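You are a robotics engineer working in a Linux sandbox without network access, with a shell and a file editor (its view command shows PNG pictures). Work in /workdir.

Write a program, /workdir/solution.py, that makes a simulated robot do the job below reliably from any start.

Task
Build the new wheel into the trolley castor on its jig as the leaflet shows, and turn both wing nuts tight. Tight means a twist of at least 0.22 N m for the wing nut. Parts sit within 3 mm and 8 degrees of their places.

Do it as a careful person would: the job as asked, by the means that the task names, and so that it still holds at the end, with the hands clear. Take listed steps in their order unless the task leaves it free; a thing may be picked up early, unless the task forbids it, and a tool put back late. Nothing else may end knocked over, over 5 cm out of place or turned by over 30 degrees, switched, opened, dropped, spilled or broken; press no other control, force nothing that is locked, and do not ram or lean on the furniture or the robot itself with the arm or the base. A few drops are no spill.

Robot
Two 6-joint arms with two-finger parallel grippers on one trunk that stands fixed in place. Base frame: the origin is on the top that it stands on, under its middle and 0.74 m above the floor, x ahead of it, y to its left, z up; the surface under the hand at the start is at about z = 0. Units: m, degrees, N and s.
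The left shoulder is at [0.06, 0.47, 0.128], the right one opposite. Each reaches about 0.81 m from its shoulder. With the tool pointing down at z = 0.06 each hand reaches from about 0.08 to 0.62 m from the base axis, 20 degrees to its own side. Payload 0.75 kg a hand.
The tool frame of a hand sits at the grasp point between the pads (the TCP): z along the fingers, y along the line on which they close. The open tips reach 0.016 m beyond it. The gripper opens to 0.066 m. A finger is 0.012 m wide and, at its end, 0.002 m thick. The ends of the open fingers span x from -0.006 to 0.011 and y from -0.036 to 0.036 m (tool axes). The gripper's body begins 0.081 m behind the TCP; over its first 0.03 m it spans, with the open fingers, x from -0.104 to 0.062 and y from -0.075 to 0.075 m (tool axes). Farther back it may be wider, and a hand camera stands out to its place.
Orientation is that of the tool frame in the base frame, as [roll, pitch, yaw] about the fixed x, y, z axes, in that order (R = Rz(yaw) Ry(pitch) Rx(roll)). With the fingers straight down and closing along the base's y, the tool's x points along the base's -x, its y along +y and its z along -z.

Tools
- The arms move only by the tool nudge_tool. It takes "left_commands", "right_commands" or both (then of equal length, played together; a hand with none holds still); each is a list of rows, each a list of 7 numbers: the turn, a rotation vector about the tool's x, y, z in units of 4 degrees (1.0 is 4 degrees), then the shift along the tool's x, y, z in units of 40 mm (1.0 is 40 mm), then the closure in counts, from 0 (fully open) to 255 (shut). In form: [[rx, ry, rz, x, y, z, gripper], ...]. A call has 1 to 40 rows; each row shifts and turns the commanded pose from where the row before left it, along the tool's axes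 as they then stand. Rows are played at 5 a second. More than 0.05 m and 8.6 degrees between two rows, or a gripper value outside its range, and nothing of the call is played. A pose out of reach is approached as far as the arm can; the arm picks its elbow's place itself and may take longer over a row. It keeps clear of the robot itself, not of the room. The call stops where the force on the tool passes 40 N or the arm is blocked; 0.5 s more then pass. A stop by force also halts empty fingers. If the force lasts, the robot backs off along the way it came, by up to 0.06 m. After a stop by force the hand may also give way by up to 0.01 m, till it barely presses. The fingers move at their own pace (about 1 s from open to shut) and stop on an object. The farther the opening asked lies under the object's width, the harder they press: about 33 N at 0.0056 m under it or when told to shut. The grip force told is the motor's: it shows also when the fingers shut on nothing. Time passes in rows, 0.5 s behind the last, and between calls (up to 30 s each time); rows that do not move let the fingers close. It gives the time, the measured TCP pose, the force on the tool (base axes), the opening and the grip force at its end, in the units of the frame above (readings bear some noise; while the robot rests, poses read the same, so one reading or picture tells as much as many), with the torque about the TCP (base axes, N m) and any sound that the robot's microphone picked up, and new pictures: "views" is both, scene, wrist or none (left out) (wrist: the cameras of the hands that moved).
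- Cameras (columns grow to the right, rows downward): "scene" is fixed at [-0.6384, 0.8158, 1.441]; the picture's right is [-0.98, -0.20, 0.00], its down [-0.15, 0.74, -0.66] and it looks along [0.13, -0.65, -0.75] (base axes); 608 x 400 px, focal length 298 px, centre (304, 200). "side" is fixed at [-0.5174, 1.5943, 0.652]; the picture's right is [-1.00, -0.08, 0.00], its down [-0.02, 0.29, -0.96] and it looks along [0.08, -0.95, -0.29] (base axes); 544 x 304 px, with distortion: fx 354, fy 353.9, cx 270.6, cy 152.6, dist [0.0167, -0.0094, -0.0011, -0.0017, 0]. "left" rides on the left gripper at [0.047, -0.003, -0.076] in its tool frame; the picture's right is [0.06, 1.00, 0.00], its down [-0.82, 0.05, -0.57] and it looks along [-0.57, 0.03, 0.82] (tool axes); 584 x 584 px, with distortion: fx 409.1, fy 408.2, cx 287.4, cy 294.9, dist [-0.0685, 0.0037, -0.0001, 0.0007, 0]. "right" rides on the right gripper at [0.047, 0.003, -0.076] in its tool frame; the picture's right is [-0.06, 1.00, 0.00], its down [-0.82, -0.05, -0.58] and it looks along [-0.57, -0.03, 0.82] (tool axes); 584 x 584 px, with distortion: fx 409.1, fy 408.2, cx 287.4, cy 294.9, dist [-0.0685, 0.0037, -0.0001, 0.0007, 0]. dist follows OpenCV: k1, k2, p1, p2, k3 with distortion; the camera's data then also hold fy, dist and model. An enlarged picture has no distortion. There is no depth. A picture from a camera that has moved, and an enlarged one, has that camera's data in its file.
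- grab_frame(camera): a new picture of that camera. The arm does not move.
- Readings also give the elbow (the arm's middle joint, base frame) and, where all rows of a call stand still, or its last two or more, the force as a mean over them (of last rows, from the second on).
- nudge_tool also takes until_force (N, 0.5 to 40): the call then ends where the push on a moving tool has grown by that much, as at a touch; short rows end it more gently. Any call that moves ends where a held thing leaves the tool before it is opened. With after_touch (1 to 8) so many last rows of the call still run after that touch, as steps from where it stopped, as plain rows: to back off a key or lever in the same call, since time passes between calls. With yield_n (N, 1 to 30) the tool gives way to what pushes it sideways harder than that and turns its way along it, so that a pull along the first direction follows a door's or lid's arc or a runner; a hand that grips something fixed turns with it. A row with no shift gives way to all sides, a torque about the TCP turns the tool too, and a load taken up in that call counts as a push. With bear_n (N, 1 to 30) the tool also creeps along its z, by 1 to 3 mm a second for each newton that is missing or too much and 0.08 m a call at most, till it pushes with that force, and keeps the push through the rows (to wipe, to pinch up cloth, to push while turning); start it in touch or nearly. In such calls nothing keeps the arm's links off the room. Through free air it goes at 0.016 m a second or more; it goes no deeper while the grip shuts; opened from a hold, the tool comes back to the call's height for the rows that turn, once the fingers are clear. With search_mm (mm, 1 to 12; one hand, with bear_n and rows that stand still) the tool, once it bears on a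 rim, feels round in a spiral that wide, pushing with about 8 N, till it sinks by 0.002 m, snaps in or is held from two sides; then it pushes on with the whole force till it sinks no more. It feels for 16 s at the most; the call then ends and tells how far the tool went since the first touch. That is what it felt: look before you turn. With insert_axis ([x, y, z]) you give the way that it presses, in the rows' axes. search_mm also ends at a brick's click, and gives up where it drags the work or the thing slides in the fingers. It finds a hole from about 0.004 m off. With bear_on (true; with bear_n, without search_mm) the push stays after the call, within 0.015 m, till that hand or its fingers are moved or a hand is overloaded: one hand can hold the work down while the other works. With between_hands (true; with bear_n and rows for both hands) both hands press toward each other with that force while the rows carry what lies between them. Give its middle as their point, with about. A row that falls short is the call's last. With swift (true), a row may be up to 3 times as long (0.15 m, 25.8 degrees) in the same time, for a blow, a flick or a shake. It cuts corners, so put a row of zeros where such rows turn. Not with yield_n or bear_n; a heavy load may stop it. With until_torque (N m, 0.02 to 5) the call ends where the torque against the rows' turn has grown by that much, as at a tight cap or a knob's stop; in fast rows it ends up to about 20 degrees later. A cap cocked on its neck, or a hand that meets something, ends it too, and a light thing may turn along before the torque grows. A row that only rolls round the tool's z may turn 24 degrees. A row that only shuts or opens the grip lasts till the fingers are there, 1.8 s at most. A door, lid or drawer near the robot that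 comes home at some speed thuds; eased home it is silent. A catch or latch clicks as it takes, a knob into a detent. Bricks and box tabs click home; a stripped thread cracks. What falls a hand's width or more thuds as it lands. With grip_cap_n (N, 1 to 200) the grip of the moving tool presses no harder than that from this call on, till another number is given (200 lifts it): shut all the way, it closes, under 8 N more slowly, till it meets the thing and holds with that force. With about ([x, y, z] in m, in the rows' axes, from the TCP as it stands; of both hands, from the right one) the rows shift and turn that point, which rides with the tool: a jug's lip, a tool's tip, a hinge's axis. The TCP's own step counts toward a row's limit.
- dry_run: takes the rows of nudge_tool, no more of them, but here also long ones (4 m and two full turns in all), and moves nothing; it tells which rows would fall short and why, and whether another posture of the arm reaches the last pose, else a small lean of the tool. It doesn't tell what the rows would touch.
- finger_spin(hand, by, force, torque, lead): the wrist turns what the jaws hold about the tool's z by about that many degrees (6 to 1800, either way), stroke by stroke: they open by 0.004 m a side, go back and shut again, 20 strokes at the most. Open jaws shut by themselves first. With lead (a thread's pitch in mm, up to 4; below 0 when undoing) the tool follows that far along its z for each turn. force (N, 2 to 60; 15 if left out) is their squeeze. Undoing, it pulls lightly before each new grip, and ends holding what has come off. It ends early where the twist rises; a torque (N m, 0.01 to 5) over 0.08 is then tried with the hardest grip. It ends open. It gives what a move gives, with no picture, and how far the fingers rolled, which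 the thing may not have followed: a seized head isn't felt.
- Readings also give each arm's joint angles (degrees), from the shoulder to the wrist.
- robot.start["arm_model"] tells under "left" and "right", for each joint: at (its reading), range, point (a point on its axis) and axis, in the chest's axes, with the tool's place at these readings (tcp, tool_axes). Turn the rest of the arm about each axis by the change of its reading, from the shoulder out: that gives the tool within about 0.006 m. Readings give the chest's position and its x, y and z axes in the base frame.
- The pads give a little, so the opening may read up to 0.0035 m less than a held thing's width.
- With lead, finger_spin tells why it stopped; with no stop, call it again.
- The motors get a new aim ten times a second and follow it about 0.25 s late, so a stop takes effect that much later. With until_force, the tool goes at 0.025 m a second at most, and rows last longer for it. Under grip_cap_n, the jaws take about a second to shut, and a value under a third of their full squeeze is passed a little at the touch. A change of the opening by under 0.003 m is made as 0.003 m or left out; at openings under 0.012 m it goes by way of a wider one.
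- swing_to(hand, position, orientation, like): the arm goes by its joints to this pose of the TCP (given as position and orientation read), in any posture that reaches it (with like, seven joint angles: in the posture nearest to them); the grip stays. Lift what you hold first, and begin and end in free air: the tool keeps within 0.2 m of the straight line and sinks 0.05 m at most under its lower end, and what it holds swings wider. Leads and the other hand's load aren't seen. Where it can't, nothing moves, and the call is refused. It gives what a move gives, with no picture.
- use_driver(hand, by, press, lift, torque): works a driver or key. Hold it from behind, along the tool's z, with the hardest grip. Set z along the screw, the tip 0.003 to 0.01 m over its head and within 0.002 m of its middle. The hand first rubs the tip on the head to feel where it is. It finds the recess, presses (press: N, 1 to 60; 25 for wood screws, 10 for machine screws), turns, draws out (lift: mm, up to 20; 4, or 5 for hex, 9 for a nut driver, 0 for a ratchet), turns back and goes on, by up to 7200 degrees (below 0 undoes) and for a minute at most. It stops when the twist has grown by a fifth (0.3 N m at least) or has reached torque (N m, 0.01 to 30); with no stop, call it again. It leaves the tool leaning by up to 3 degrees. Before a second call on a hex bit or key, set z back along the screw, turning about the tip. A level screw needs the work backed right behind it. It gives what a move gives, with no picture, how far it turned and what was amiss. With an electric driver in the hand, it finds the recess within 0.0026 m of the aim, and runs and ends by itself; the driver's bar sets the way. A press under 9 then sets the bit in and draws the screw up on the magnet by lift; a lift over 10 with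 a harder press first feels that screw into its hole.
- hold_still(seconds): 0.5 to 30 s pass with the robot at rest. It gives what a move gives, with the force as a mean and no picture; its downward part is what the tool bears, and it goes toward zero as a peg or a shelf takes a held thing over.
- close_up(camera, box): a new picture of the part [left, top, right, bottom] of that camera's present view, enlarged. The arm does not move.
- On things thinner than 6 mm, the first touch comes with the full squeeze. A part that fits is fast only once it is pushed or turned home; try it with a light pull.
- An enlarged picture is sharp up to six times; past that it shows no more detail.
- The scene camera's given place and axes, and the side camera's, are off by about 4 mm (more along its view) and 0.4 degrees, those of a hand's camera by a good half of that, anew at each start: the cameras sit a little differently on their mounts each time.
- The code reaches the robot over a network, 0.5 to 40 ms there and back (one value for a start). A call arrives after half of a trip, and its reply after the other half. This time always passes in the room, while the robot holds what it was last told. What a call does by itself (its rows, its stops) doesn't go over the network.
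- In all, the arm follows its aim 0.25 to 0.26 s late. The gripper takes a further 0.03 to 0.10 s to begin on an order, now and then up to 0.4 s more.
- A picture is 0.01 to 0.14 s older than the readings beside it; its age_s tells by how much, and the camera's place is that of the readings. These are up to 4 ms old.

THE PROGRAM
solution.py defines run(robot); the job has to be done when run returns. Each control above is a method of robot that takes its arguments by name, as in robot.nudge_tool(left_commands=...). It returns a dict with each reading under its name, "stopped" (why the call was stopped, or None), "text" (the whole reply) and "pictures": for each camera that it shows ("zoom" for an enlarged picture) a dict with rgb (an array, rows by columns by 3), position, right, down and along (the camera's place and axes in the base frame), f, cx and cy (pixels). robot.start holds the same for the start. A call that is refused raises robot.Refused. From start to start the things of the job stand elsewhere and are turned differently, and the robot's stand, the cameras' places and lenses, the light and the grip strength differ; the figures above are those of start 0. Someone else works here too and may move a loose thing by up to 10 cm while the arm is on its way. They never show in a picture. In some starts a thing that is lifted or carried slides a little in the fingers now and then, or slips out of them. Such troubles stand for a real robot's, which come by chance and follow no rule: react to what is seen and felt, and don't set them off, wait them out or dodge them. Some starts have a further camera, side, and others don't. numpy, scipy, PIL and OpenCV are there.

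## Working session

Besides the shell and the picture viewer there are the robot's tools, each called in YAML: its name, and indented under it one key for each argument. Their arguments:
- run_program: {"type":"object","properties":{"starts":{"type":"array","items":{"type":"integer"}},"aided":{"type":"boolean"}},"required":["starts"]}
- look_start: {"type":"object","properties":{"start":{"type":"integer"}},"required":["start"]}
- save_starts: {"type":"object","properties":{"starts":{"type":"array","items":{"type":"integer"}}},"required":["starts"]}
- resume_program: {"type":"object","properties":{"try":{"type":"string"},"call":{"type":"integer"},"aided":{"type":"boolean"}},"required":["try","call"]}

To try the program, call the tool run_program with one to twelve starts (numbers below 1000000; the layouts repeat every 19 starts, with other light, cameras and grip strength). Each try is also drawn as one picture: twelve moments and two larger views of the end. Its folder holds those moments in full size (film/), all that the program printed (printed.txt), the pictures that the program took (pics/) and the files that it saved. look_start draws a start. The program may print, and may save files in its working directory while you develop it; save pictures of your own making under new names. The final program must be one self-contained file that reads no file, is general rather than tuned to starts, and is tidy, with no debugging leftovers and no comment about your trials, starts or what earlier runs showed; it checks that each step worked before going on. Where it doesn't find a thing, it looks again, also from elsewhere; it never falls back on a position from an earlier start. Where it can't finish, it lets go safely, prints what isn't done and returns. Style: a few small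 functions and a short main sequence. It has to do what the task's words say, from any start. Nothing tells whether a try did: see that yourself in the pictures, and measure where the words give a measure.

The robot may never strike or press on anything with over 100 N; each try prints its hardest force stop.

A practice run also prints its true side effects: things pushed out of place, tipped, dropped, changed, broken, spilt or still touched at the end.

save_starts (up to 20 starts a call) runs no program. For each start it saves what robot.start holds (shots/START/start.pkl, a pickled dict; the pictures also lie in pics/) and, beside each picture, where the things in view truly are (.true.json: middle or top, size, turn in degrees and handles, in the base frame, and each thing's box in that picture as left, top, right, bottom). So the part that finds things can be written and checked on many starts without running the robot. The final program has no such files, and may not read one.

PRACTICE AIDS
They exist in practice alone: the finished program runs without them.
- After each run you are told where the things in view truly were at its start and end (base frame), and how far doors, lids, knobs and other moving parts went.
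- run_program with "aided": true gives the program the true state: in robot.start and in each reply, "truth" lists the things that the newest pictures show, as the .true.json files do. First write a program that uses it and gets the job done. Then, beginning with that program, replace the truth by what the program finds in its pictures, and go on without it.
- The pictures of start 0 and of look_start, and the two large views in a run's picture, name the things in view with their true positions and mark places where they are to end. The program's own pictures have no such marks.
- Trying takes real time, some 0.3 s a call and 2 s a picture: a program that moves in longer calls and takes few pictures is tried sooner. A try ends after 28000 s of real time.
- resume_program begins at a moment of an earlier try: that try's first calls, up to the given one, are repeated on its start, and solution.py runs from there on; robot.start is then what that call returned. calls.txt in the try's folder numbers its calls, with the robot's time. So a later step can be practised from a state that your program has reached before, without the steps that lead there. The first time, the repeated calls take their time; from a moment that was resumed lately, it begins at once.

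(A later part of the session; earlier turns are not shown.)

```bash
cd /workdir && cat src/60_find.py src/70_handle.py
```

```text
# ---------------------------------------------------------------- finding parts

CELL = 4 * MM
TABLE = plan_grid(np.array([0.2, 0.0, 0.0]), 0.68, CELL)[110:240]
BODY = np.array([(x, side * y, z) for side in (-1, 1)       # the hand's outermost points, in the tool frame
                 for x, y, z in ((25, 75, -80), (-25, 75, -80), (-102, 22, -93), (-114, 22, -116), (62, 10, -72), (22, 30, -30))]) * MM


class Bench:
    """The arms, and what they know of the table."""

    def __init__(self, robot):
        self.robot = robot
        self.arms = [Arm(robot, "left"), Arm(robot, "right")]
        self.jig = None
        self.built = []         # the parts on the jig, with their poses in its frame
        self.busy = None        # the arm that is not parked
        self.forget()

    def forget(self):
        self.views = []         # wide pictures of the table
        self.room = np.zeros(TABLE.shape[:2], np.float32)       # how far bare table extends round each cell

    def remember(self, view):
        warmth, green = (np.abs(cv2.GaussianBlur(colour, (0, 0), 2)) for colour in (view.warmth, view.green))
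        bare = view.sample((warmth < 0.075) * (green < 0.06) * view.free, view.pixels(TABLE))
        self.room = cv2.distanceTransform(bare | (self.room > 0), cv2.DIST_L2, 5) * CELL
        self.views.append(view)

    def room_at(self, point):
        cell = np.round((point - TABLE[0, 0])[:2] / CELL).astype(int)
        return self.room[tuple(np.clip(cell, 0, np.array(self.room.shape) - 1))]

    def use(self, arm):
        if self.busy not in (None, arm):
            park(self.busy)
        self.busy = arm

    def pin(self, x, z=TIP):
        return self.jig((x * MM, 0, z * MM))

    def arm_for(self, point, goal=None):
        """The arm nearest to a point, or of those that reach it the one nearest to a goal."""
        able = [arm for arm in self.arms if arm.distance(point) < 0.555 and goal is not None]
        return min(able, key=lambda arm: arm.distance(goal)) if able else min(self.arms, key=lambda arm: arm.distance(point))

    def hide_built(self, view):
        for kind, pose in self.built:
            view.hide(kind.hull(self.jig @ pose), 2 * MM)


def awkwardness(bench, arm, pose):
    """The cost of a pose: for a wound-up wrist, and for the hand's body near leaflet, trunk, jig or boards."""
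    angles = arm.posture(pose)
    body = pose(BODY)
    if angles is None or body[:, 2].min() < 8 * MM:
        return np.inf
    leaflet = max((body[:, 0] - 0.4 * body[:, 2] - np.maximum(np.abs(body[:, 1]) - 0.4, 0)).max() - 0.33, 0)
    trunk = max(0.07 - np.linalg.norm(body[:, :2], axis=1).min(), 0)
    jig = np.all(np.abs(bench.jig.inverse()(body)) < [0.12, 0.06, 0.09], axis=1).sum()
    boards = sum(point[2] < 24 * MM and bench.room_at(point) < 12 * MM for point in body)
    return 0.15 * angles[5] ** 2 + 0.3 * angles[3] ** 2 + 60 * leaflet + 100 * trunk + 2 * jig + 2 * boards


def easiest(bench, arm, poses, cost=lambda pose: 0):
    """The pose of least cost, or None where none is in reach."""
    costs = [awkwardness(bench, arm, pose) + cost(pose) for pose in poses]
    return poses[int(np.argmin(costs))] if np.isfinite(min(costs, default=np.inf)) else None


def survey(bench, near):
    """Take wide pictures of the table, the nearest to a point first."""
    spots = [np.array([x, side * y, 0.01]) for side in (1, -1)
             for x, y in ((0.27, 0.26), (0.33, 0.39), (0.34, 0.15), (0.15, 0.15), (0.14, 0.31), (0.30, 0.04),
                          (0.17, 0.03), (0.05, 0.22), (0.30, 0.54))]
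    for spot in [near] + sorted((spot for spot in spots if norm(spot - near) > 0.04), key=lambda spot: norm(spot - near)):
        arm = bench.arm_for(spot)
        pose = viewpoint(arm, spot * [1, 1, 0], 0.3, hand_axes(outward(arm, spot), 12), 20)
        if arm.posture(pose) is not None:
            bench.use(arm)
            if not arm.holding:
                arm.spread(OPENING)
            travel(arm, pose)
            view = arm.look()
            bench.remember(view)
            note("survey", view=view, spot=spot)  # dev
            yield view


def on_leaflet(view, point, radius):
    """Whether what lies round a point at the table's back has not the colour of table or wood."""
    ring = point + np.vstack([circle(radius / MM + gap, 0, count=24)[:, :3] for gap in (8, 16, 24)]) * MM
    ring = ring[view.shows(ring)]
    return point[0] > 0.34 and (len(ring) < 12 or np.mean(view.sample(view.warmth, view.pixels(ring)[:, None]) > -0.1) < 0.5)


def candidates(bench, view, kind):
    """The middles of what may be loose parts of a kind in a wide picture, each with its merit."""
    bench.hide_built(view)
    points = [point for point in blobs(view, kind) if not on_leaflet(view, point, kind.radius)]
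    poses = [recognise(view, kind, point, 0.3 * kind.radius + 5 * MM) for point in points]
    return [(pose.support, pose(kind.middle)) for pose in poses if pose and pose.support > 0.45 and pose.seen > 20]


def inspect(bench, arm, kind, point):
    """Look closely at where a part's middle may be. Returns the arm, its picture and the part's pose, or None."""
    height = kind.height / 2 + 48 * MM + 0.7 * kind.radius
    pose = easiest(bench, arm, [Pose(hand_axes(yaw), point + UP * height) for yaw in range(0, 360, 30)],
                   lambda pose: 0.5 * norm(arm.tool.step_to(pose)[3:]))
    if pose is None:
        return None
    bench.use(arm)
    arm.spread(OPENING)
    travel(arm, pose)
    view = arm.look_closely(point, 2 * kind.radius + 55 * MM)
    bench.hide_built(view)
    sample("inspect", view, kind, point=point)  # dev
    part = recognise(view, kind, point, 18 * MM, closely=True)
    if part and merit(part) < 0.8:
        part = max(part, recognise(view, kind, part(kind.middle), 8 * MM, closely=True) or part, key=merit)
    note("inspect", view=view, kind=kind, pose=part)  # dev
    return (arm, view, part) if part and merit(part) > 0.62 else None


def find(bench, kind, near, goal, left_there=False):
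    """Find a loose part: where it was left, in the pictures at hand, then in new ones, beginning near a point."""
    tried = []
    known = [(2, near)] * left_there + [found for view in bench.views for found in candidates(bench, view, kind)]
    for batch in chain([known], (candidates(bench, view, kind) for view in survey(bench, near))):
        for _, point in sorted(batch, key=lambda found: -found[0]):
            if all(norm((point - other)[:2]) > 8 * MM for other in tried):
                tried.append(point)
                found = inspect(bench, bench.arm_for(point, goal), kind, point)
                if found:
                    return found
    raise Trouble(f"no {kind.name} was found")


def free_spot(bench, arms, room):
    """A place of bare table within easy reach of the given arms."""
    near = np.array([0.18, 0.0, 0.0]) if len(arms) > 1 else np.array([0.12, 0.18 * arms[0].side, 0.0])
    reaches = np.array([np.linalg.norm((TABLE - arm.shoulder)[..., :2], axis=2) for arm in arms])
    usable = (reaches.max(0) < 0.545) & (reaches.min(0) > 0.2) & (np.abs(TABLE[..., 0] - 0.21) < 0.13)
    strain = 0.5 * np.maximum(reaches.max(0) - 0.42, 0) + 0.05 * np.linalg.norm(TABLE - near, axis=2)
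    for looks, _ in enumerate(chain([None], survey(bench, near))):
        wanted = room + max(30 - 10 * looks, 0) * MM
        worth = np.where(usable & (bench.room > wanted), np.minimum(bench.room, room + 50 * MM) - strain, -np.inf)
        if np.isfinite(worth.max()):
            note("spot", at=TABLE.reshape(-1, 3)[worth.argmax()], room=float(bench.room.ravel()[worth.argmax()]))  # dev
            return TABLE.reshape(-1, 3)[worth.argmax()]
    raise Trouble("no free place on the table was found")


# ---------------------------------------------------------------- taking and setting down

GAP = 4 * MM            # between a part and each finger before they shut
TOPPLED = 45.0          # a part that is tilted by more has to be set upright first
LEANS = (38.0, -47.0)   # how far the hand can pitch close to the table


def in_hand(kind, axes):
    """The pose in the tool frame of a part that is gripped with the tool's axes standing so to its own."""
    ends = np.array([0.5 * MM if kind is NUT else 3 * MM, 0, FINGER_END])
    return Pose(axes, UP * kind.hold - axes @ ends).inverse()


def righting_grips(kind, part):
    """Grips on a toppled part with the hand leaning toward its top, so that a lean the other way rights it."""
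    waist, pad = part(UP * (12.3 * MM if kind is NUT else kind.height / 2)), np.array([2.5, 0, 13.0]) * MM
    toward = heading(part.axis)
    ways = [(toward, LEANS[0]), (toward + 180, LEANS[1])] if kind is NUT else [(toward, 26), (toward + 180, 26)]
    turns = [hand_axes(*way) for way in ways]
    if kind is NUT:
        turns = [align(R[:, 1], part.R[:, 0] * np.sign(part.R[:, 0] @ R[:, 1])) @ R for R in turns]
    return [Pose(R, waist - R @ pad).inverse() @ part for R in turns]


def clutter(view, kind, part):
    """A cost of tool poses, for edges in the picture where the fingers would come down."""
    view.hide(kind.hull(part), 1.5 * MM)
    tone = cv2.GaussianBlur(view.tone, (0, 0), 0.5 * MM * view.scale(part.t))
    slope = np.linalg.norm(np.dstack(np.gradient(tone, axis=(0, 1))), axis=2) * MM * view.scale(part.t)
    edges = (np.clip(slope / 0.05 - 0.4, 0, 1) * view.free).astype(np.float32)
    room = np.array([(x, side * (kind.width / MM / 2 + y), 15.7 - z)
                     for x in range(-5, 12, 2) for side in (-1, 1) for y in range(1, 12) for z in (0, 8)]) * MM
    return lambda pose: 12 * float(view.sample(edges, view.pixels(pose(room))[:, None]).mean())


def sighting_pose(kind, pose):
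    """From a tool pose that holds a part on a pin's tip, the one from which the camera sees that tip."""
    aside = {WHEEL: 0 * X, PLATE: 27 * MM * Y}.get(kind, (kind.radius + 6 * MM) * X)
    return pose.moved(12 * MM * UP - pose.R @ aside * [1, 1, 0])


def placing(bench, arm, kind, held, x):
    """The best tool pose that holds a part at the height of the pins' tips, or None."""
    yaws = (0,) if kind is PLATE else range(0, 360, 15)
    poses = [bench.jig @ flat_pose((x * MM, 0, TIP * MM), yaw) @ held.inverse() for yaw in yaws]
    poses = [pose for pose in poses if arm.posture(sighting_pose(kind, pose)) is not None
             and arm.posture(pose.moved(22 * MM * UP)) is not None]
    return easiest(bench, arm, poses, lambda pose: 3 * (kind is not NUT) * (pose.R[:, 1] @ bench.jig.R[:, 0]) ** 4)


def choose_grip(bench, arm, view, kind, part, x):
    """How a part is to lie in the hand, and whether it can go straight to its pin like that."""
    cost = clutter(view, kind, part)
    toppled = part.tilt > TOPPLED
    for pitch in () if toppled else (0,) if kind is NUT else (0, -8, 8):
        grips = [in_hand(kind, hand_axes(yaw, pitch)) for yaw in kind.yaws]
        groups = [[held] for held in grips] if kind is PLATE else [grips]
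        grips = [held for group in groups if placing(bench, arm, kind, group[0], x) for held in group]
        pose = easiest(bench, arm, [part @ held.inverse() for held in grips], cost)
        if pose:
            return pose.inverse() @ part, True
    grips = righting_grips(kind, part) if toppled else [in_hand(kind, hand_axes(yaw)) for yaw in kind.yaws]
    pose = easiest(bench, arm, [part @ held.inverse() for held in grips], cost)
    if pose is None:
        raise Trouble(f"the {kind.name} is out of reach")
    return pose.inverse() @ part, False


def follow_up(view, kind, pose, slack):
    """The pose of a part that is thought to lie within `slack` of a pose, or None."""
    sample("follow", view, kind, pose=pose)  # dev
    part = home_in(view, kind, pose, slack)
    good = merit(part) > 0.55
    if np.degrees(norm(np.cross(part.axis, pose.axis))) < 2.5:
        level = Pose(align(part.axis, pose.axis) @ part.R, part.t)
        part = refine(view, kind, level.moved(part(UP * kind.height) - level(UP * kind.height)), 0.3, (1, 1, 1, 0.05, 0.05, 3))
    note("free", view=view, kind=kind, pose=part)  # dev
    return part if good else None


def let_go(arm, kind, height):
    """Open the fingers a little and lift the hand to a height."""
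    arm.grip(max(kind.width, arm.opening) + 2 * GAP)
    note("opened", force=arm.force, z=arm.tool.t[2])  # dev
    rise(arm, height, 12 * MM)


def take(bench, arm, kind, part, held):
    """Pick a part up. Returns its pose in the tool frame."""
    clear = max(kind.height - kind.hold, 4 * MM) + 6 * MM
    bench.use(arm)
    arm.spread(kind.width + 2 * GAP + 4 * MM * (part.tilt > TOPPLED))
    travel(arm, (part @ held.inverse()).moved((clear + 8 * MM) * UP))
    before = part  # dev
    part = follow_up(arm.look_closely(part(kind.middle), 2 * kind.radius + 25 * MM), kind, part, 5 * MM)
    if part is None:
        raise Trouble(f"the {kind.name} is no longer where it was")
    note("again", shift=before.step_to(part), support=part.support)  # dev
    pose = part @ held.inverse()
    arm.glide(arm.raised(pose, PAD, clear + 3 * MM))
    arm.settle(pose, across=0.8 * MM, stride=3.5 * MM, patience=2)
    held = arm.tool.inverse() @ part
    held.t[1] -= held(UP * kind.hold)[1]
    arm.grip(0)
    note("gripped", opening=arm.opening, force=arm.reply[f"{arm.name}_grip_force"])  # dev
    for view in bench.views:
        view.hide(kind.hull(part), 4 * MM)
    gripped = -4.5 * MM < arm.opening - kind.width < 1.5 * MM
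    if not (gripped and arm.glide(arm.tool.moved(24 * MM * UP), 5 * MM)):
        let_go(arm, kind, pose.t[2] + 30 * MM)
        raise Trouble(f"the {kind.name} did not come up in the fingers")
    return held


def lowering(kind, held, spot, yaw):
    """The tool's pose that stands a held part on a spot, as upright as the hand's lean allows."""
    if held.axis[2] > 0 and kind is SPACER:
        held = held @ Pose(about(X, 180), UP * kind.height)
    R = about(UP, yaw) @ held.R.T
    excess = np.degrees(np.arccos(min(-R[2, 2], 1))) - abs(LEANS[int(R[2, 0] < 0)])
    R = about(unit(np.cross(R[:, 2], -UP)), max(excess, 0)) @ R
    ends = np.array([(-2 * MM, 0, FINGER_END), (8.4 * MM, 0, FINGER_END)])
    foot = held(circle(9 if kind is NUT else kind.width / MM / 2, 0)[:, :3] * MM)
    return Pose(R, spot - R @ held.t * [1, 1, 0] - UP * ((np.vstack([ends, foot]) @ R[2]).min() + 2.5 * MM))


def set_down(bench, arm, kind, held, spot):
    """Stand a held part on the table."""
    pose = easiest(bench, arm, [lowering(kind, held, spot, yaw) for yaw in range(0, 360, 15)],
                   lambda pose: 0 if arm.posture(pose.moved(0.03 * UP)) is not None else np.inf)
    if pose is None:
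        raise Trouble(f"the {kind.name} cannot be set down")
    bench.use(arm)
    travel(arm, arm.raised(pose, held.t, 12 * MM))
    arm.settle(pose, held.t, guided=np.inf, stride=2 * MM, patience=2)
    let_go(arm, kind, pose.t[2] + 35 * MM)


def fetch(bench, kind, x, near):
    """Get a part upright into a hand that reaches its pin. Returns that arm and the part's pose in its hand."""
    fitter = bench.arm_for(bench.pin(x))
    for moves in range(5):
        arm, view, part = find(bench, kind, near, bench.pin(x), left_there=moves > 0)
        if part.tilt < 2.5:
            part = flat_pose(part.t, part.yaw)
        held, ready = choose_grip(bench, arm, view, kind, part, x)
        note("grip", arm=arm.name, ready=ready, lean=180 - held.tilt)  # dev
        if ready:
            return arm, take(bench, arm, kind, part, held)
        spot = free_spot(bench, [arm], 0.05) if part.tilt > TOPPLED else free_spot(bench, [arm, fitter], kind.radius + 6 * MM)
        set_down(bench, arm, kind, take(bench, arm, kind, part, held), spot)
        near = spot + kind.middle
    raise Trouble(f"the {kind.name} could not be got into the right grip")
```

```bash
cd /workdir && cat src/72_fit.py src/75_nut.py src/80_steps.py src/90_main.py
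```

```text
# ---------------------------------------------------------------- putting parts on the pins

def tip_outline(eye):
    return np.vstack([circle(3, 0), flanks(3.87, -7, -1.5, eye)])


def sight_tip(bench, view, x):
    """Correct the jig's place by where a pin's tip is seen. Tells whether it was seen."""
    guess = Pose(bench.jig.R, bench.pin(x))
    pose = match(view, tip_outline, [guess], 6 * MM, 0.15 * MM)[0]
    pose = fit([view], tip_outline, pose, (0.5, 0.3, 0.2), (2, 2, 0.02, 0.02, 0.02, 0.02))
    note("tip", view=view, outline=tip_outline, pose=pose, shift=pose.t - guess.t)  # dev
    seen = pose.support > 0.6 and pose.seen > 14
    if seen:
        bench.jig = bench.jig.moved(pose.t - guess.t)
    return seen


def aim(bench, arm, kind, held, x):
    """Look at a held part and at its pin in one picture. Returns the part's pose in the hand."""
    if kind is PLATE:
        x = min((AXLE, STUD), key=lambda x: norm(bench.pin(x) - (arm.tool @ arm.mount).t))
    tip, part = bench.pin(x), arm.tool @ held
    view = arm.look_closely((part.t + tip) / 2 if kind.radius < 0.02 else part.t, 2 * kind.radius + 38 * MM)
    part = follow_up(view, kind, part, 6 * MM)
    if part is None or not arm.holding:
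        raise Trouble(f"the {kind.name} is not in the hand as it was")
    note("held", shift=held.step_to(arm.tool.inverse() @ part), support=part.support)  # dev
    if kind is not WHEEL:
        view.hide(kind.hull(part), 0.3 * MM)
    if (kind is not WHEEL or part(UP * kind.height)[2] < tip[2]) and not sight_tip(bench, view, x):
        raise Trouble("the pin was not seen")
    return arm.tool.inverse() @ part


def thread(bench, arm, kind, held, x, end):
    """Bring a held part's bore over its pin and down it, to the height `end` if it slides freely."""
    def at(z):
        return bench.jig @ flat_pose((x * MM, 0, z * MM), yaw) @ held.inverse()

    pose = placing(bench, arm, kind, held, x)
    if pose is None:
        raise Trouble(f"the pin is out of reach with the {kind.name} held like this")
    yaw = (pose @ held).yaw - bench.jig.yaw
    for _ in range(4):
        travel(arm, sighting_pose(kind, at(TIP)))
        held = aim(bench, arm, kind, held, x)
        top = TIP
        if kind is WHEEL:
            arm.glide(at(TIP + 8))
            arm.settle(at(TIP + 4), held.t, across=1.2 * MM)
            arm.glide(at(end + 22), 4 * MM)
            held = aim(bench, arm, kind, held, x)
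            top = end + 12
        arm.glide(arm.raised(at(top - 3), held.t, 14 * MM), 8 * MM)
        high = arm.settle(at(end), held.t, guided=(top - 1.5) * MM, stride=2 * MM)
        if end + high / MM < top - 2.5 or not arm.holding:
            return
        rise(arm, at(TIP + 12).t[2], 8 * MM)
    raise Trouble(f"the {kind.name} did not go onto its pin")


def press(bench, arm, kind, x, seat, high):
    """Push a part down its pin with the finger ends. Returns how far over the top of its place they stop."""
    def at(z):
        return Pose(start.R, bench.pin(x, seat) + UP * (kind.height + z) - start.R @ ends)

    ends, start = np.array([3 * MM, 0, FINGER_END]), arm.tool
    arm.spread(kind.rim)
    arm.glide(arm.raised(at(high), ends, 12 * MM), 6 * MM)
    left = high + 3 * MM + arm.settle(at(high + 3 * MM), ends, across=0.6 * MM)
    for _ in range(30):
        before = left
        arm.glide(at(max(left - 7 * MM, -3.5 * MM)), 4 * MM)
        left = arm.tool(ends)[2] - at(0)(ends)[2]
        note("press", left=left, miss=arm.tool.step_to(at(left)), force=arm.force)  # dev
        if arm.reply["stopped"] or left < -2.5 * MM or before - left < 0.3 * MM and (left < MM or arm.force[2] > 33):
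            break
    rise(arm, start.t[2], 8 * MM)
    return left


def on_pin(bench, arm, kind, x, seat):
    """The pose in which a part is seen on its pin, or None."""
    arm.grip(OPENING)
    yaws = range(0, 180, 10) if kind is NUT else (0,)
    poses = [bench.jig @ flat_pose((x * MM, 0, z * MM), yaw) for z in np.arange(seat - 1, TIP + 2) for yaw in yaws]
    view = arm.look_closely(poses[len(poses) // 2](kind.middle), 2 * kind.radius + 40 * MM)
    for pin in (AXLE, STUD) if kind is not NUT else ():
        view.hide(bench.jig(np.vstack([circle(4, z, pin)[:, :3] for z in (seat + kind.height / MM, TIP)]) * MM), 0)
    sample("placed", view, kind, jig=bench.jig, x=x, seat=seat)  # dev
    step = kind.radius / 40
    best = match(view, kind.outline, poses, max(1.0 * MM, step), step)[:3]
    part = max((refine(view, kind, pose, 0.6, (0.5, 0.5, 3, 4, 4, 6)) for pose in best), key=merit)
    note("placed", view=view, kind=kind, pose=part, high=part.t[2] - seat * MM)  # dev
    return part if merit(part) > 0.6 else None


def push_home(bench, arm, kind, x, seat):
    """See to it that a part on a pin sits right down on its seat. Tells whether it is there at all."""
    for _ in range(5):
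        part = on_pin(bench, arm, kind, x, seat)
        high = part.t[2] - seat * MM if part else (TIP - seat) * MM
        if high < 1.2 * MM:
            return True
        left = press(bench, arm, kind, x, seat, high)
        if left < 1.0 * MM:
            return bool(part) or left > -1.0 * MM
    raise Stuck(f"the {kind.name} does not go down to its seat")


# ---------------------------------------------------------------- turning the wing nuts

WRENCH = 22 * MM        # with this opening the fingers stand between the wings and push them round
CLEAR = 47 * MM         # with this one they pass outside the wings
WINGS = 80.5            # the height of the finger ends while they do
PITCH = 1.25 * MM
TIGHT = 0.45            # N m as read: twice what is asked, for the reading includes the wrist's friction


def roll(arm, angle, pace, **options):
    """Turn the wrist to an angle, by `pace` degrees a row. Tells whether nothing stopped it."""
    degrees = angle - arm.wrist
    count = int(abs(degrees) / pace) + 1
    for first in range(0, count, 40):
        arm.send([[0, 0, degrees / count / 4, 0, 0, 0, arm.closure]] * min(count - first, 40), **options)
        if arm.reply["stopped"]:
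            return False
    return True


def centre(arm, hub, tolerance):
    """Stand the open hand upright round the nut."""
    ends = FINGER_END * UP
    for _ in range(4):
        miss = hub - arm.tool(ends)
        note("centre", miss=miss)  # dev
        if norm(miss[:2]) < tolerance and abs(miss[2]) < tolerance:
            return
        R = align(arm.tool.axis, -UP) @ arm.tool.R
        pose = Pose(R, hub - R @ ends)
        if miss[2] > -MM or norm(miss) > 8 * MM:
            arm.glide(arm.raised(pose, ends, 6 * MM), 8 * MM)
        arm.settle(pose, ends, across=MM, stride=2 * MM)


def tighten(arm):
    """Go on turning in small steps while the twist rises. Tells whether the nut came tight."""
    twists = []
    while arm.wrist < 165 and (len(twists) < 5 or max(twists[-3:]) > 0.12):
        arm.send([[0, 0, 0.5, 0, 0, 0, arm.closure], [0] * 6 + [arm.closure]])
        twists.append(arm.torque[2])
        note("tighten", wrist=arm.wrist, torque=arm.torque, force=arm.force)  # dev
        if twists[-1] > TIGHT:
            return True
    return False


def screw_down(bench, arm, x, seat):
    """Turn a wing nut on a pin, stroke by stroke, till it is tight. Tells whether there is one."""
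    tight = False
    for _ in range(10):
        nut = on_pin(bench, arm, NUT, x, seat) or on_pin(bench, arm, NUT, x, seat)
        if nut is None:
            return False
        high = nut.t[2] - seat * MM
        if tight and high < 2 * MM:
            return True
        hub = np.r_[nut.t[:2], WINGS * MM]
        centre(arm, hub, 1.5 * MM)
        gap = arm.wrist + heading(arm.tool.R.T @ nut.R[:, 0])
        for stroke in range(4):
            arm.grip(CLEAR)
            roll(arm, wrap(gap + 78, 180) - 78, 20)
            centre(arm, hub, 3 * MM)
            arm.grip(WRENCH)
            pace = 20 if high - stroke * PITCH / 2 > 2 * MM else 8
            tight = not roll(arm, 90, pace, until_torque=0.1) and tighten(arm)
            gap = arm.wrist - 42
            note("stroke", wrist=arm.wrist, torque=arm.torque, force=arm.force, miss=hub - arm.tool(FINGER_END * UP))  # dev
            if tight:
                roll(arm, arm.wrist - 15, 8)
                break
    raise Stuck("a wing nut does not come tight")


# ---------------------------------------------------------------- the job

# The leaflet's steps: the part, its place along the jig, and the height of its seat (mm).
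LEAFLET = [(GUARD, AXLE, 24), (BEARING, AXLE, 30), (SPACER, AXLE, 37), (WHEEL, AXLE, 30), (BEARING, AXLE, 49),
           (GUARD, AXLE, 56), (PLATE, (AXLE + STUD) / 2, 62.5), (WASHER, AXLE, 65), (WASHER, STUD, 66),
           (NUT, AXLE, 67), (NUT, STUD, 68)]


def finish(bench, arm, kind, x, seat):
    """Seat or tighten a part that is thought to be on its pin. Tells whether it is there."""
    return screw_down(bench, arm, x, seat) if kind is NUT else push_home(bench, arm, kind, x, seat)


def put_on(bench, arm, kind, held, x, seat):
    """Put a held part onto its pin and let go of it."""
    thread(bench, arm, kind, held, x, {WHEEL: seat, PLATE: seat, NUT: TIP - 8}.get(kind, TIP - 12))
    if kind is NUT:
        roll(arm, 130, 15, until_torque=0.15)
    else:
        let_go(arm, kind, (TIP + 30) * MM)


def empty_hands(bench, kind):
    """Set down what a hand still holds. Returns where, or else where that hand was."""
    for arm in bench.arms:
        if arm.holding:
            spot = free_spot(bench, [arm], kind.radius + 10 * MM)
            set_down(bench, arm, kind, in_hand(kind, hand_axes(0)), spot)
            return spot
    return bench.busy.tool.t * [1, 1, 0]


def look_over(bench, x):
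    """Sight the jig anew and hold the nearest hand open over a pin. Returns its arm."""
    arm = bench.arm_for(bench.pin(x))
    bench.use(arm)
    arm.spread(OPENING)
    travel(arm, viewpoint(arm, bench.jig.t, 0.26, hand_axes(outward(arm, bench.jig.t))))
    seen = sight_jig(arm, bench.jig)
    note("jig", pose=seen)  # dev
    if seen and max(norm((seen((pin * MM, 0, 0)) - bench.pin(pin))[:2]) for pin in (AXLE, STUD)) > 3 * MM:
        bench.jig = flat_pose(seen.t * [1, 1, 0], seen.yaw)
    poses = [Pose(hand_axes(bench.jig.yaw + yaw), bench.pin(x, TIP + 35)) for yaw in (0, 180)]
    travel(arm, easiest(bench, arm, poses) or poses[0])
    return arm


def build_in(bench, kind, x, seat):
    """Do one step of the leaflet, beginning anew after a mishap."""
    near = np.array([0.14, -0.26, 0] if kind is NUT else [0.27, 0.26 if kind in (GUARD, BEARING, SPACER) else -0.26, 0])
    for _ in range(8):
        try:
            arm, held = fetch(bench, kind, x, near)
            put_on(bench, arm, kind, held, x, seat)
            if finish(bench, arm, kind, x, seat):
                break
        except Trouble as trouble:
            print(f"Trying again: {trouble}")
            note("TROUBLE", why=str(trouble), at=bench.busy.tool.t)  # dev
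        bench.forget()
        near = empty_hands(bench, kind)
        if norm(near - bench.pin(x, 0)) < 0.05:
            arm = look_over(bench, x)
            if on_pin(bench, arm, kind, x, seat) and finish(bench, arm, kind, x, seat):
                break
    else:
        raise Stuck(f"the {kind.name} could not be built in")
    bench.built.append((kind, Pose(t=(x * MM, 0, seat * MM))))


def withdraw(bench, kind):
    """Let go safely and take the hands clear."""
    try:
        if bench.busy:
            empty_hands(bench, kind)
            park(bench.busy)
    except (Trouble, bench.robot.Refused) as trouble:
        print(f"The hands could not be taken clear: {trouble}")


def run(robot):
    robot = Logged(robot)  # dev
    bench = Bench(robot)
    try:
        bench.jig = get_bearings(bench.arms)
        for step in LEAFLET:
            note("=====", kind=step[0]); checkpoint(bench, step=len(bench.built))  # dev
            build_in(bench, *step)
        print("The castor is built and both wing nuts are tight.")
    except (Trouble, Stuck, robot.Refused) as trouble:
        print(f"Stopped: {trouble}. Not built in:", ", ".join(step[0].name for step in LEAFLET[len(bench.built):]))
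    withdraw(bench, LEAFLET[min(len(bench.built), len(LEAFLET) - 1)][0])
```

```bash
cd /workdir && cat dev/hook.py dev/mkfull.sh dev/resume.sh dev/nt.sh dev/ns.sh; cat dev/dv.py dev/rp.py dev/ds.py dev/tr.py; ls dev exp runs
```

```text
# ---- development harness (not part of the final program)
import pickle as _pickle, traceback as _tb, time as _time
_LOG = {'f': None, 'n': 0, 'calls': 0}
def _dump(x):
    if _LOG['f'] is not None:
        _pickle.dump(x, _LOG['f']); _LOG['f'].flush()
def mark(tag, **data):
    _dump(('mark', tag, data))
def _strip(reply):
    r = dict(reply)
    if r.get('pictures'):
        ps = {}
        for k, p in r['pictures'].items():
            p = dict(p); p['png'] = cv2.imencode('.png', p.pop('rgb'), [cv2.IMWRITE_PNG_COMPRESSION, 1])[1]; ps[k] = p
        r['pictures'] = ps
    return r
class Logged:
    def __init__(self, robot):
        _NOTE['robot'] = self; self._r = robot; self.start = robot.start; self.Refused = robot.Refused; self.last = robot.start
        self.truth = robot.start.get('truth')
        if type(robot).__name__ != 'Replay':
            _LOG['f'] = open('log.pkl', 'wb')
        _dump(('start', None, _strip(robot.start)))
    def __getattr__(self, name):
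        def call(**kw):
            try:
                reply = getattr(self._r, name)(**kw)
            except self.Refused as e:
                _dump(('refused', (name, kw), str(e))); raise
            _LOG['calls'] += 1
            _dump(("call", (name, kw), _strip(reply))); self.last = reply if "t" in reply else self.last
            if reply.get('truth'): self.truth = reply['truth']
            return reply
        return call
_NOTE = {'n': 0, 'robot': None, 'save': True}
def note(tag, view=None, kind=None, outline=None, pose=None, **data):
    words = []
    for k, v in data.items():
        if isinstance(v, np.ndarray) and v.shape == (6,) and k != 'angles':
            v = np.r_[v[:3] * 1e3, np.degrees(v[3:])].round(2).tolist()
        elif isinstance(v, np.ndarray):
            v = (v * (1e3 if np.abs(v).max() < 0.5 and k not in ('force', 'torque') else 1)).round(2).tolist()
        elif isinstance(v, float):
            v = round(v * (1e3 if abs(v) < 0.1 and k not in ('support', 'torque', 'force') else 1), 2)
        words.append(f'{k}={v}')
    if pose is not None:
        words.append(f'at={(pose.t * 1e3).round(1).tolist()} tilt={pose.tilt:.1f} sup={getattr(pose, "support", 0):.2f}/{getattr(pose, "seen", 0)}')
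    name = ''
    if view is not None and _NOTE['save']:
        _NOTE['n'] += 1; name = f'n{_NOTE["n"]:03d}_{tag}.jpg'
        im = np.clip(view.rgb[..., ::-1], 0, 255).astype(np.uint8).copy()
        im[cv2.morphologyEx(view.free, cv2.MORPH_GRADIENT, np.ones((2, 2))) > 0] = (255, 0, 255)
        outline = outline or (kind and kind.outline)
        if outline and pose is not None:
            e = outline(pose.inverse()(view.camera.t) / MM) * MM
            for q in view.pixels(pose(e[:, :3])):
                if np.all(np.abs(q) < 3000): cv2.circle(im, tuple(int(round(x * 16)) for x in q), 20, (0, 255, 0), -1, cv2.LINE_AA, 4)
        cv2.imwrite(name, im)
    r = _NOTE['robot']
    with open('notes.txt', 'a') as f:
        print(f'[{_LOG["calls"]} {r.last["t"] if r else 0:.0f}s {_time.time() - _T0:.0f}] {tag}', kind.name if kind else '', name[:4], *words, file=f)

_T0 = _time.time()
def checkpoint(bench, **extra):
    """Save the program's state so that a resumed try can go on from this call."""
    state = dict(jig=(bench.jig.R, bench.jig.t), built=[(k.name, p.R, p.t) for k, p in bench.built],
                 busy=bench.busy and bench.busy.name, extra=extra, calls=_LOG['calls'],
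                 arms=[dict(offsets=a.offsets, lag=a.lag, closure=a.closure, neutral=a.neutral, mount=(a.mount.R, a.mount.t)) for a in bench.arms],
                 start=_strip(bench.robot.start))
    _pickle.dump(state, open(f'state_{_LOG["calls"]}.pkl', 'wb')); note('checkpoint', **{k: v for k, v in extra.items() if isinstance(v, int)})
def restore(robot, path):
    state = _pickle.load(open(path, 'rb')); now = robot.start; start = state['start']
    for p in start['pictures'].values(): p['rgb'] = cv2.imdecode(p['png'], cv2.IMREAD_COLOR)
    robot.start = start; bench = Bench(robot); bench.jig = Pose(*state['jig']); _LOG['calls'] = state['calls']
    _dump(('origin', None, _strip(start)))
    if 't' not in now: now = robot.hold_still(seconds=0.5)
    robot.last = now
    kinds = {k.name: k for k in (GUARD, BEARING, SPACER, WHEEL, PLATE, WASHER, NUT)}
    bench.built = [(kinds[n], Pose(R, t)) for n, R, t in state['built']]
    for arm, a in zip(bench.arms, state['arms']):
        arm.offsets, arm.lag, arm.closure, arm.neutral, arm.mount = a['offsets'], a['lag'], a['closure'], a['neutral'], Pose(*a['mount'])
        arm.read(now)
        if arm.name == state['busy']: bench.busy = arm
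    return bench, state['extra']

def sample(tag, view, kind, **data):
    """Keep the input of a perception step, for tests without the robot."""
    if _LOG['f'] is None: return
    logs = np.log(view.rgb[::50, ::50] + 6)
    neutral = (float(np.mean(logs[..., 0] - logs[..., 2] - view.warmth[::50, ::50])), float(np.mean(logs[..., 1] - (logs[..., 0] + logs[..., 2]) / 2 - view.green[::50, ::50])))
    packed = dict(rgb=cv2.imencode('.png', np.clip(view.rgb, 0, 255).round().astype(np.uint8))[1], free=cv2.imencode('.png', view.free)[1],
                  cam=(view.camera.R, view.camera.t), focal=view.focal, centre=view.centre, neutral=neutral)
    data = {k: (v.R, v.t) if isinstance(v, Pose) else v for k, v in data.items()}
    with open('samples.pkl', 'ab') as f:
        _pickle.dump(dict(tag=tag, view=packed, kind=kind and kind.name, note=_NOTE['n'] + 1, **data), f)
#!/bin/bash
# mkfull.sh : solution.py = sources + harness + main (with notes)
cd /workdir; dev/build.sh; cat src/[0-8]*.py dev/hook.py src/9*.py > solution.py; python3 -m py_compile solution.py
#!/bin/bash
# resume.sh RUNDIR CALL [last step] : solution.py goes on from that checkpoint
cd /workdir; dev/build.sh; cat src/[0-8]*.py dev/hook.py > solution.py
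cat >> solution.py <<EOF


def run(robot):
    robot = Logged(robot)
    bench, extra = restore(robot, '/workdir/runs/$1/state_$2.pkl')
    try:
        for step in LEAFLET[len(bench.built):${3:-11}]:
            note("=====", kind=step[0]); checkpoint(bench, step=len(bench.built))
            build_in(bench, *step)
        checkpoint(bench, step=len(bench.built))
    except Exception:
        _tb.print_exc(file=__import__('sys').stdout)
    withdraw(bench, step[0])
EOF
python3 -m py_compile solution.py
#!/bin/bash
# nt.sh rundir from to [exclude regex]: notes between two call numbers
awk -v a=${2:-0} -v b=${3:-99999} '{n=substr($1,2)+0} n>=a && n<=b' /workdir/runs/$1/notes.txt | grep -v -E "\] (${4:-settle|press|checkpoint|centre|again|opened|tighten|survey})" | sed -E 's/^\[([0-9]+) ([0-9]+s) [0-9]+\]/\1/; s/, /,/g; s/ +/ /g; s/thread guard/guard/; s/brass spacer/spacer/; s/wing nut/nut/; s/side plate/plate/' | cut -c1-135
#!/bin/bash
# ns.sh rundir cols size patterns... : contact sheet of note pictures
d=$1; c=$2; s=$3; shift 3; fs=""; for p in "$@"; do fs="$fs $(ls /workdir/runs/$d/$p*.jpg)"; done
python3 /workdir/dev/sheet.py /workdir/pics/a.png $c $s $fs
import sys,pickle; sys.path.insert(0,'/workdir/dev')
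from core import *
from sheet import sheet
np.set_printoptions(suppress=True,linewidth=200)
def cam_of(p): return Pose(squared_up(np.stack([p['right'],p['down'],p['along']],1)),p['position'])
def tool_of(r,h): return Pose(Rotation.from_euler('xyz',r[h+'_orientation'],degrees=True).as_matrix(),r[h+'_position'])
def show(view,outline=None,pose=None,im=None,col=(0,255,0),gam=1.0,s=1):
    if im is None:
        im=(255*(np.clip(view.rgb[...,::-1],0,255)/255)**gam).astype(np.uint8).copy()
        im[(cv2.morphologyEx(view.free,cv2.MORPH_GRADIENT,np.ones((2,2)))>0)]=(255,0,255)
        if s!=1: im=cv2.resize(im,None,fx=s,fy=s,interpolation=cv2.INTER_CUBIC)
    if outline is not None and pose is not None:
        e=outline(pose.inverse()(view.camera.t)/MM)*MM
        for q in view.pixels(pose(e[:,:3])):
            if np.all(np.abs(q)<3000): cv2.circle(im,tuple(int(round(((x+0.5)*s-0.5)*16)) for x in q),14,col,-1,cv2.LINE_AA,4)
    return im

import glob,os
def rundir(run):
    run=str(run)
    if os.path.isdir(run): return run
    if ':' in run:
        a,b=run.split(':'); return glob.glob(f'/workdir/runs/{int(a):03d}_start{b}')[0]
    return glob.glob(f'/workdir/runs/{run}')[0]
def events(run):
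    f=open(rundir(run)+'/log.pkl','rb'); out=[]
    while True:
        try: out.append(pickle.load(f))
        except EOFError: break
    return out
def pic(p):
    p=dict(p); p['rgb']=cv2.imdecode(p['png'],cv2.IMREAD_COLOR); return p
def full(r):
    r=dict(r)
    if r.get('pictures'): r['pictures']={k:pic(p) for k,p in r['pictures'].items()}
    return r
def bgr(p): return np.ascontiguousarray(p['rgb'][...,::-1])

class Replay:
    """Plays the logged replies back in their order."""
    class Refused(Exception): pass
    def __init__(s,run,upto=None):
        s.ev=events(run); s.start=full(s.ev[0][2]); s.calls=[e for e in s.ev if e[0] in('call','refused')]; s.i=0
    def __getattr__(s,name):
        def call(**kw):
            if s.i>=len(s.calls): raise EOFError('log ended')
            e=s.calls[s.i]; s.i+=1
            if e[1][0]!=name: raise EOFError(f'call {s.i}: log has {e[1][0]}, program asks {name}')
            if e[0]=='refused': raise s.Refused(e[2])
            return full(e[2])
        return call
def marks(ev,tag): return [e[2] for e in ev if e[0]=='mark' and e[1]==tag]
def all_truth(ev):
    seen={}
    for e in ev:
        if e[0] in('start','call'):
            for t in e[2].get('truth') or []: seen[(t['name'],tuple(t['centre']))]=t
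    return list(seen.values())
def locate(v,c,rings,z,half=25,step=0.25):
    g=plan_grid(np.array(c)+z*MM*UP,half*MM+max(rings)*MM,step*MM); im=v.sample(v.tone,v.pixels(g))
    gx=cv2.Sobel(im,cv2.CV_32F,0,1,ksize=5)/64; gy=cv2.Sobel(im,cv2.CV_32F,1,0,ksize=5)/64
    a=(gx*gx-gy*gy).sum(2); b=(2*gx*gy).sum(2); n=(gx*gx+gy*gy).sum(2)+0.02**2
    k=plan_grid(np.zeros(3),max(rings)+2,step); r=np.hypot(k[...,0],k[...,1]); th=np.arctan2(k[...,1],k[...,0])
    w=sum(np.exp(-(r-q)**2/0.3)/q for q in rings)
    s=cv2.filter2D(a/n,-1,(w*np.cos(2*th)).astype('f'),borderType=0)+cv2.filter2D(b/n,-1,(w*np.sin(2*th)).astype('f'),borderType=0)
    return flat_pose(g[np.unravel_index(s.argmax(),s.shape)]-z*MM*UP)
def samples(run):
    path=rundir(run)+'/samples.pkl'; out=[]
    if not os.path.exists(path): return out
    f=open(path,'rb')
    while True:
        try: out.append(dict(pickle.load(f),run=os.path.basename(rundir(run))))
        except EOFError: return out
"""Replay a run with its own solution.py and keep the inputs of the perception steps: cases(run)."""
from dv import *
import core, types
def pack(view): return dict(rgb=cv2.imencode('.png',np.clip(view.rgb,0,255).round().astype(np.uint8))[1],free=cv2.imencode('.png',view.free)[1],cam=(view.camera.R,view.camera.t),focal=view.focal,centre=view.centre,
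    neutral=(float(np.mean(np.log(view.rgb[...,0]+6)-np.log(view.rgb[...,2]+6)-view.warmth)),float(np.mean(np.log(view.rgb[...,1]+6)-(np.log(view.rgb[...,0]+6)+np.log(view.rgb[...,2]+6))/2-view.green))))
def unpack(d):
    rgb=cv2.imdecode(d['rgb'],1); blur=cv2.GaussianBlur
    cv2.GaussianBlur=lambda im,*a:im
    try: v=View(dict(rgb=rgb,f=d['focal'][0],fy=d['focal'][1],cx=d['centre'][0],cy=d['centre'][1]),Pose(*d['cam']),d['neutral'])
    finally: cv2.GaussianBlur=blur
    v.free=cv2.imdecode(d['free'],0); return v
KINDS={k.name:k for k in (GUARD,BEARING,SPACER,WHEEL,PLATE,WASHER,NUT)}
def cases(run):
    path=rundir(run)+'/cases.pkl'
    if os.path.exists(path): return pickle.load(open(path,'rb'))
    m=types.ModuleType('sol'); exec(open(rundir(run)+'/solution.py').read(),m.__dict__); out=[]
    m.note=lambda *a,**k:None; m.checkpoint=lambda *a,**k:None
    fu,rc=m.follow_up,m.recognise
    def follow_up(view,kind,pose,*a,**k):
        out.append(dict(tag='follow',view=pack(view),kind=kind.name,pose=(pose.R,pose.t),run=run)); return fu(view,kind,pose,*a,**k)
    def recognise(view,kind,point,half):
        if view.focal[0]>450: out.append(dict(tag='inspect',view=pack(view),kind=kind.name,point=point,run=run))
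        return rc(view,kind,point,half)
    m.follow_up,m.recognise=follow_up,recognise
    import io,contextlib
    with contextlib.redirect_stdout(io.StringIO()):
        try: m.run(Replay(run))
        except EOFError as e: pass
    pickle.dump(out,open(path,'wb')); return out
if __name__=='__main__':
    for r in sys.argv[1:]: print(r,[(c['tag'],c['kind'][:5]) for c in cases(r)])
from dv import *
def dataset(run):
    ev=events(run); cal=marks(ev,'calib')[0]
    class R: start=full(ev[0][2])
    arms={h:Arm(R,h) for h in ('left','right')}
    for i,a in enumerate(arms.values()): a.offsets=cal['offsets'][i]; a.mount=Pose(*cal['mounts'][i])
    for a in arms.values():
        i=[k for k,e in enumerate(ev) if e[0]=='call' and e[1][0]=='grab_frame' and e[1][1]['camera']==a.name][0]
        a.read(ev[i-1][2]); m,o=a.mount,a.offsets; a.offsets=0*o
        class RR:
            def grab_frame(camera): return full(ev[i][2])
        a.robot=RR; a.find_mount(); a.mount,a.offsets=m,o
    out=[]; last=None; p=None
    for e in ev:
        if e[0]=='call':
            if e[1][0]=='nudge_tool': last=e[2]
            if e[2].get('pictures'): p=list(e[2]['pictures'].values())[0]
        elif e[0]=='mark' and e[1] in('survey','close'):
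            a=arms[e[2]['hand']]; a.read(last); out.append((e[1],a.view_of(pic(p)),e[2]))
    return out,all_truth(ev),Pose(*cal['jig']),arms
def run_of(s): return f'9:{s}' if s<10 else f'10:{s}'
KIND={'thread guard':GUARD,'ball bearing':BEARING,'brass spacer':SPACER,'new trolley wheel':WHEEL,'fork side plate':PLATE,'flat washer':WASHER,'wing nut':NUT}
"""tr.py RUN word... : when the truth of these things changed"""
from dv import *
ev=events(sys.argv[1]); n=0; seen=set()
lo,hi=(int(sys.argv[2]),int(sys.argv[3]))
n=0
for e in ev:
    if e[0]=='call':
        n+=1
        for t in e[2].get('truth') or []:
            k=(t['name'],tuple(t['centre']),t['yaw'],t['tilt'])
            if any(w in t['name'] for w in sys.argv[4:]) and k not in seen:
                seen.add(k)
                if lo<=n<=hi: print(n,*k)
dev:
build.sh
calib.pkl
core.py
ds.py
dv.py
ef.py
hook.py
jigposes.pkl
kin.py
lib0.py
mk.sh
mkfull.sh
ns.sh
nt.sh
resume.sh
rp.py
sheet.py
t1.py
t10.py
t11.py
t12.py
t2.py
t3.py
t4.py
t5.py
t6.py
t7.py
t8.py
t9.py
tr.py
u1.py
u10.py
u11.py
u12.py
u13.py
u14.py
u15.py
u16.py
u2.py
u3.py
u4.py
u5.py
u6.py
u7.py
u8.py
u9.py
w1.py
w2.py
w3.py
x1.py

exp:
e1.py
e2.py
e3.py
e4.py
e5.py
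e6.py
e7.py

runs:
002_start0
003_start0
004_start0
005_start13
005_start2
005_start9
006_start2
006_start28
007_start0
008_start0
009_start0
009_start1
009_start2
009_start3
009_start4
009_start5
009_start6
009_start7
009_start8
009_start9
010_start10
010_start11
010_start12
010_start13
010_start14
010_start15
010_start16
010_start17
010_start18
011_start7
012_start7
013_start7
014_start7
015_start14
015_start7
015_start8
016_start14
016_start7
016_start8
017_start14
017_start7
017_start8
018_start8
019_start8
020_start8
021_start0
022_start0
023_start0
023_start10
023_start6
023_start9
```

```bash
cd /workdir && dev/nt.sh 023_start10 672 790 'checkpoint|survey' | head -150
```

```text
672 placed washer n075 high=0.09 at=[237.6,-87.7,66.1] tilt=1.5 sup=0.98/64
672 ===== nut 
677 inspect nut n076
682 inspect nut n077
686 inspect nut n078
690 inspect nut n079
694 inspect nut n080 at=[214.2,-92.2,19.4] tilt=86.6 sup=0.50/75
698 inspect nut n081 at=[-17.7,-41.6,1.6] tilt=90.1 sup=0.55/88
701 inspect nut n082 at=[27.0,24.3,6.2] tilt=86.5 sup=0.51/81
704 inspect nut n083 at=[133.8,-126.1,-2.1] tilt=86.9 sup=0.50/80
708 inspect nut n084
712 inspect nut n085
716 inspect nut n086 at=[23.2,24.4,17.0] tilt=117.7 sup=0.42/65
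719 inspect nut n087
724 inspect nut n089 at=[-82.7,-47.4,7.2] tilt=85.6 sup=0.46/71
729 inspect nut n091 at=[188.2,-356.1,13.6] tilt=120.8 sup=0.85/133
729 grip arm=right ready=False lean=82.79
729 spot at=[140.0,64.0,0.0] room=98.36
733 free nut n092 at=[187.6,-356.1,14.6] tilt=120.8 sup=0.85/133
733 again shift=[-0.61,-0.06,0.97,1.5,-0.09,0.12] support=0.85
734 settle miss=[-2.21,-0.0,-79.59,1.39,1.44,-0.01] force=[0.8,0.0,3.3]
735 settle miss=[-1.78,-0.8,-77.6,1.07,0.86,0.02] force=[-0.1,2.3,0.3]
736 settle miss=[-1.77,-0.8,-77.5,0.99,0.86,0.06] force=[-1.6,3.0,1.2]
737 settle miss=[-1.77,-0.8,-77.5,0.99,0.86,0.06] force=[-0.7,2.8,-0.1]
738 settle miss=[-1.47,-0.58,-77.27,0.98,0.76,0.15] force=[-0.6,1.5,1.8]
739 settle miss=[-1.47,-0.58,-77.27,0.98,0.75,0.15] force=[0.1,2.0,1.7]
740 settle miss=[-1.47,-0.58,-77.27,0.98,0.75,0.15] force=[-0.1,1.8,2.8]
741 gripped opening=0.0 force=25.9
742 opened force=[0.5,2.1,1.1] z=93.82
742 TROUBLE why=the nut did not come up in the fingers at=[167.64,-354.29,93.82]
748 inspect nut n094 at=[188.0,-356.3,13.9] tilt=120.7 sup=0.89/139
748 grip arm=right ready=False lean=82.74
751 spot at=[140.0,56.0,0.0] room=88.79
754 free nut n096 at=[187.5,-355.9,14.7] tilt=120.8 sup=0.84/132
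754 again shift=[-0.52,0.33,0.75,2.04,-0.12,0.36] support=0.84
755 settle miss=[-2.82,-0.69,-77.6,1.87,1.4,0.16] force=[0.2,1.0,2.2]
756 settle miss=[-2.04,-0.69,-75.99,1.22,0.43,0.65] force=[-1.2,2.5,1.0]
757 settle miss=[-1.94,-0.68,-75.88,1.22,0.34,0.65] force=[-1.4,3.0,0.7]
758 settle miss=[-1.94,-0.68,-75.88,1.22,0.34,0.65] force=[-1.4,3.2,0.8]
759 settle miss=[-1.94,-0.68,-75.88,1.22,0.34,0.65] force=[0.3,2.8,-0.3]
760 settle miss=[-1.94,-0.68,-75.88,1.22,0.34,0.65] force=[-1.5,3.7,0.9]
761 settle miss=[-1.94,-0.68,-75.88,1.22,0.34,0.65] force=[-1.4,3.4,0.2]
762 gripped opening=0.0 force=25.5
763 opened force=[0.2,0.4,1.0] z=92.62
763 TROUBLE why=the nut did not come up in the fingers at=[168.78,-354.55,92.62]
769 inspect nut n098 at=[188.2,-356.0,13.8] tilt=120.8 sup=0.88/138
769 grip arm=right ready=False lean=82.8
772 spot at=[140.0,56.0,0.0] room=88.79
775 free nut n100 at=[187.7,-356.2,14.7] tilt=120.8 sup=0.84/132
775 again shift=[-0.53,-0.23,0.87,1.72,-0.1,0.34] support=0.84
776 settle miss=[-2.92,-1.49,-77.57,1.3,1.33,0.11] force=[-0.8,0.7,3.4]
777 settle miss=[-2.92,-1.49,-77.57,1.3,1.33,0.11] force=[0.3,-0.8,3.0]
778 settle miss=[-2.92,-1.49,-77.57,1.3,1.33,0.11] force=[0.3,0.6,3.3]
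779 settle miss=[-2.92,-1.49,-77.57,1.3,1.33,0.11] force=[-0.3,0.0,3.3]
780 settle miss=[-2.92,-1.49,-77.57,1.3,1.33,0.11] force=[0.1,0.0,2.2]
781 settle miss=[-2.92,-1.49,-77.57,1.3,1.33,0.11] force=[-1.0,0.9,2.0]
782 gripped opening=0.0 force=22.4
783 opened force=[-0.4,0.1,0.4] z=93.21
783 TROUBLE why=the nut did not come up in the fingers at=[169.81,-353.47,93.21]
789 inspect nut n102 at=[188.3,-356.0,13.8] tilt=120.8 sup=0.88/136
789 grip arm=right ready=False lean=82.8
```

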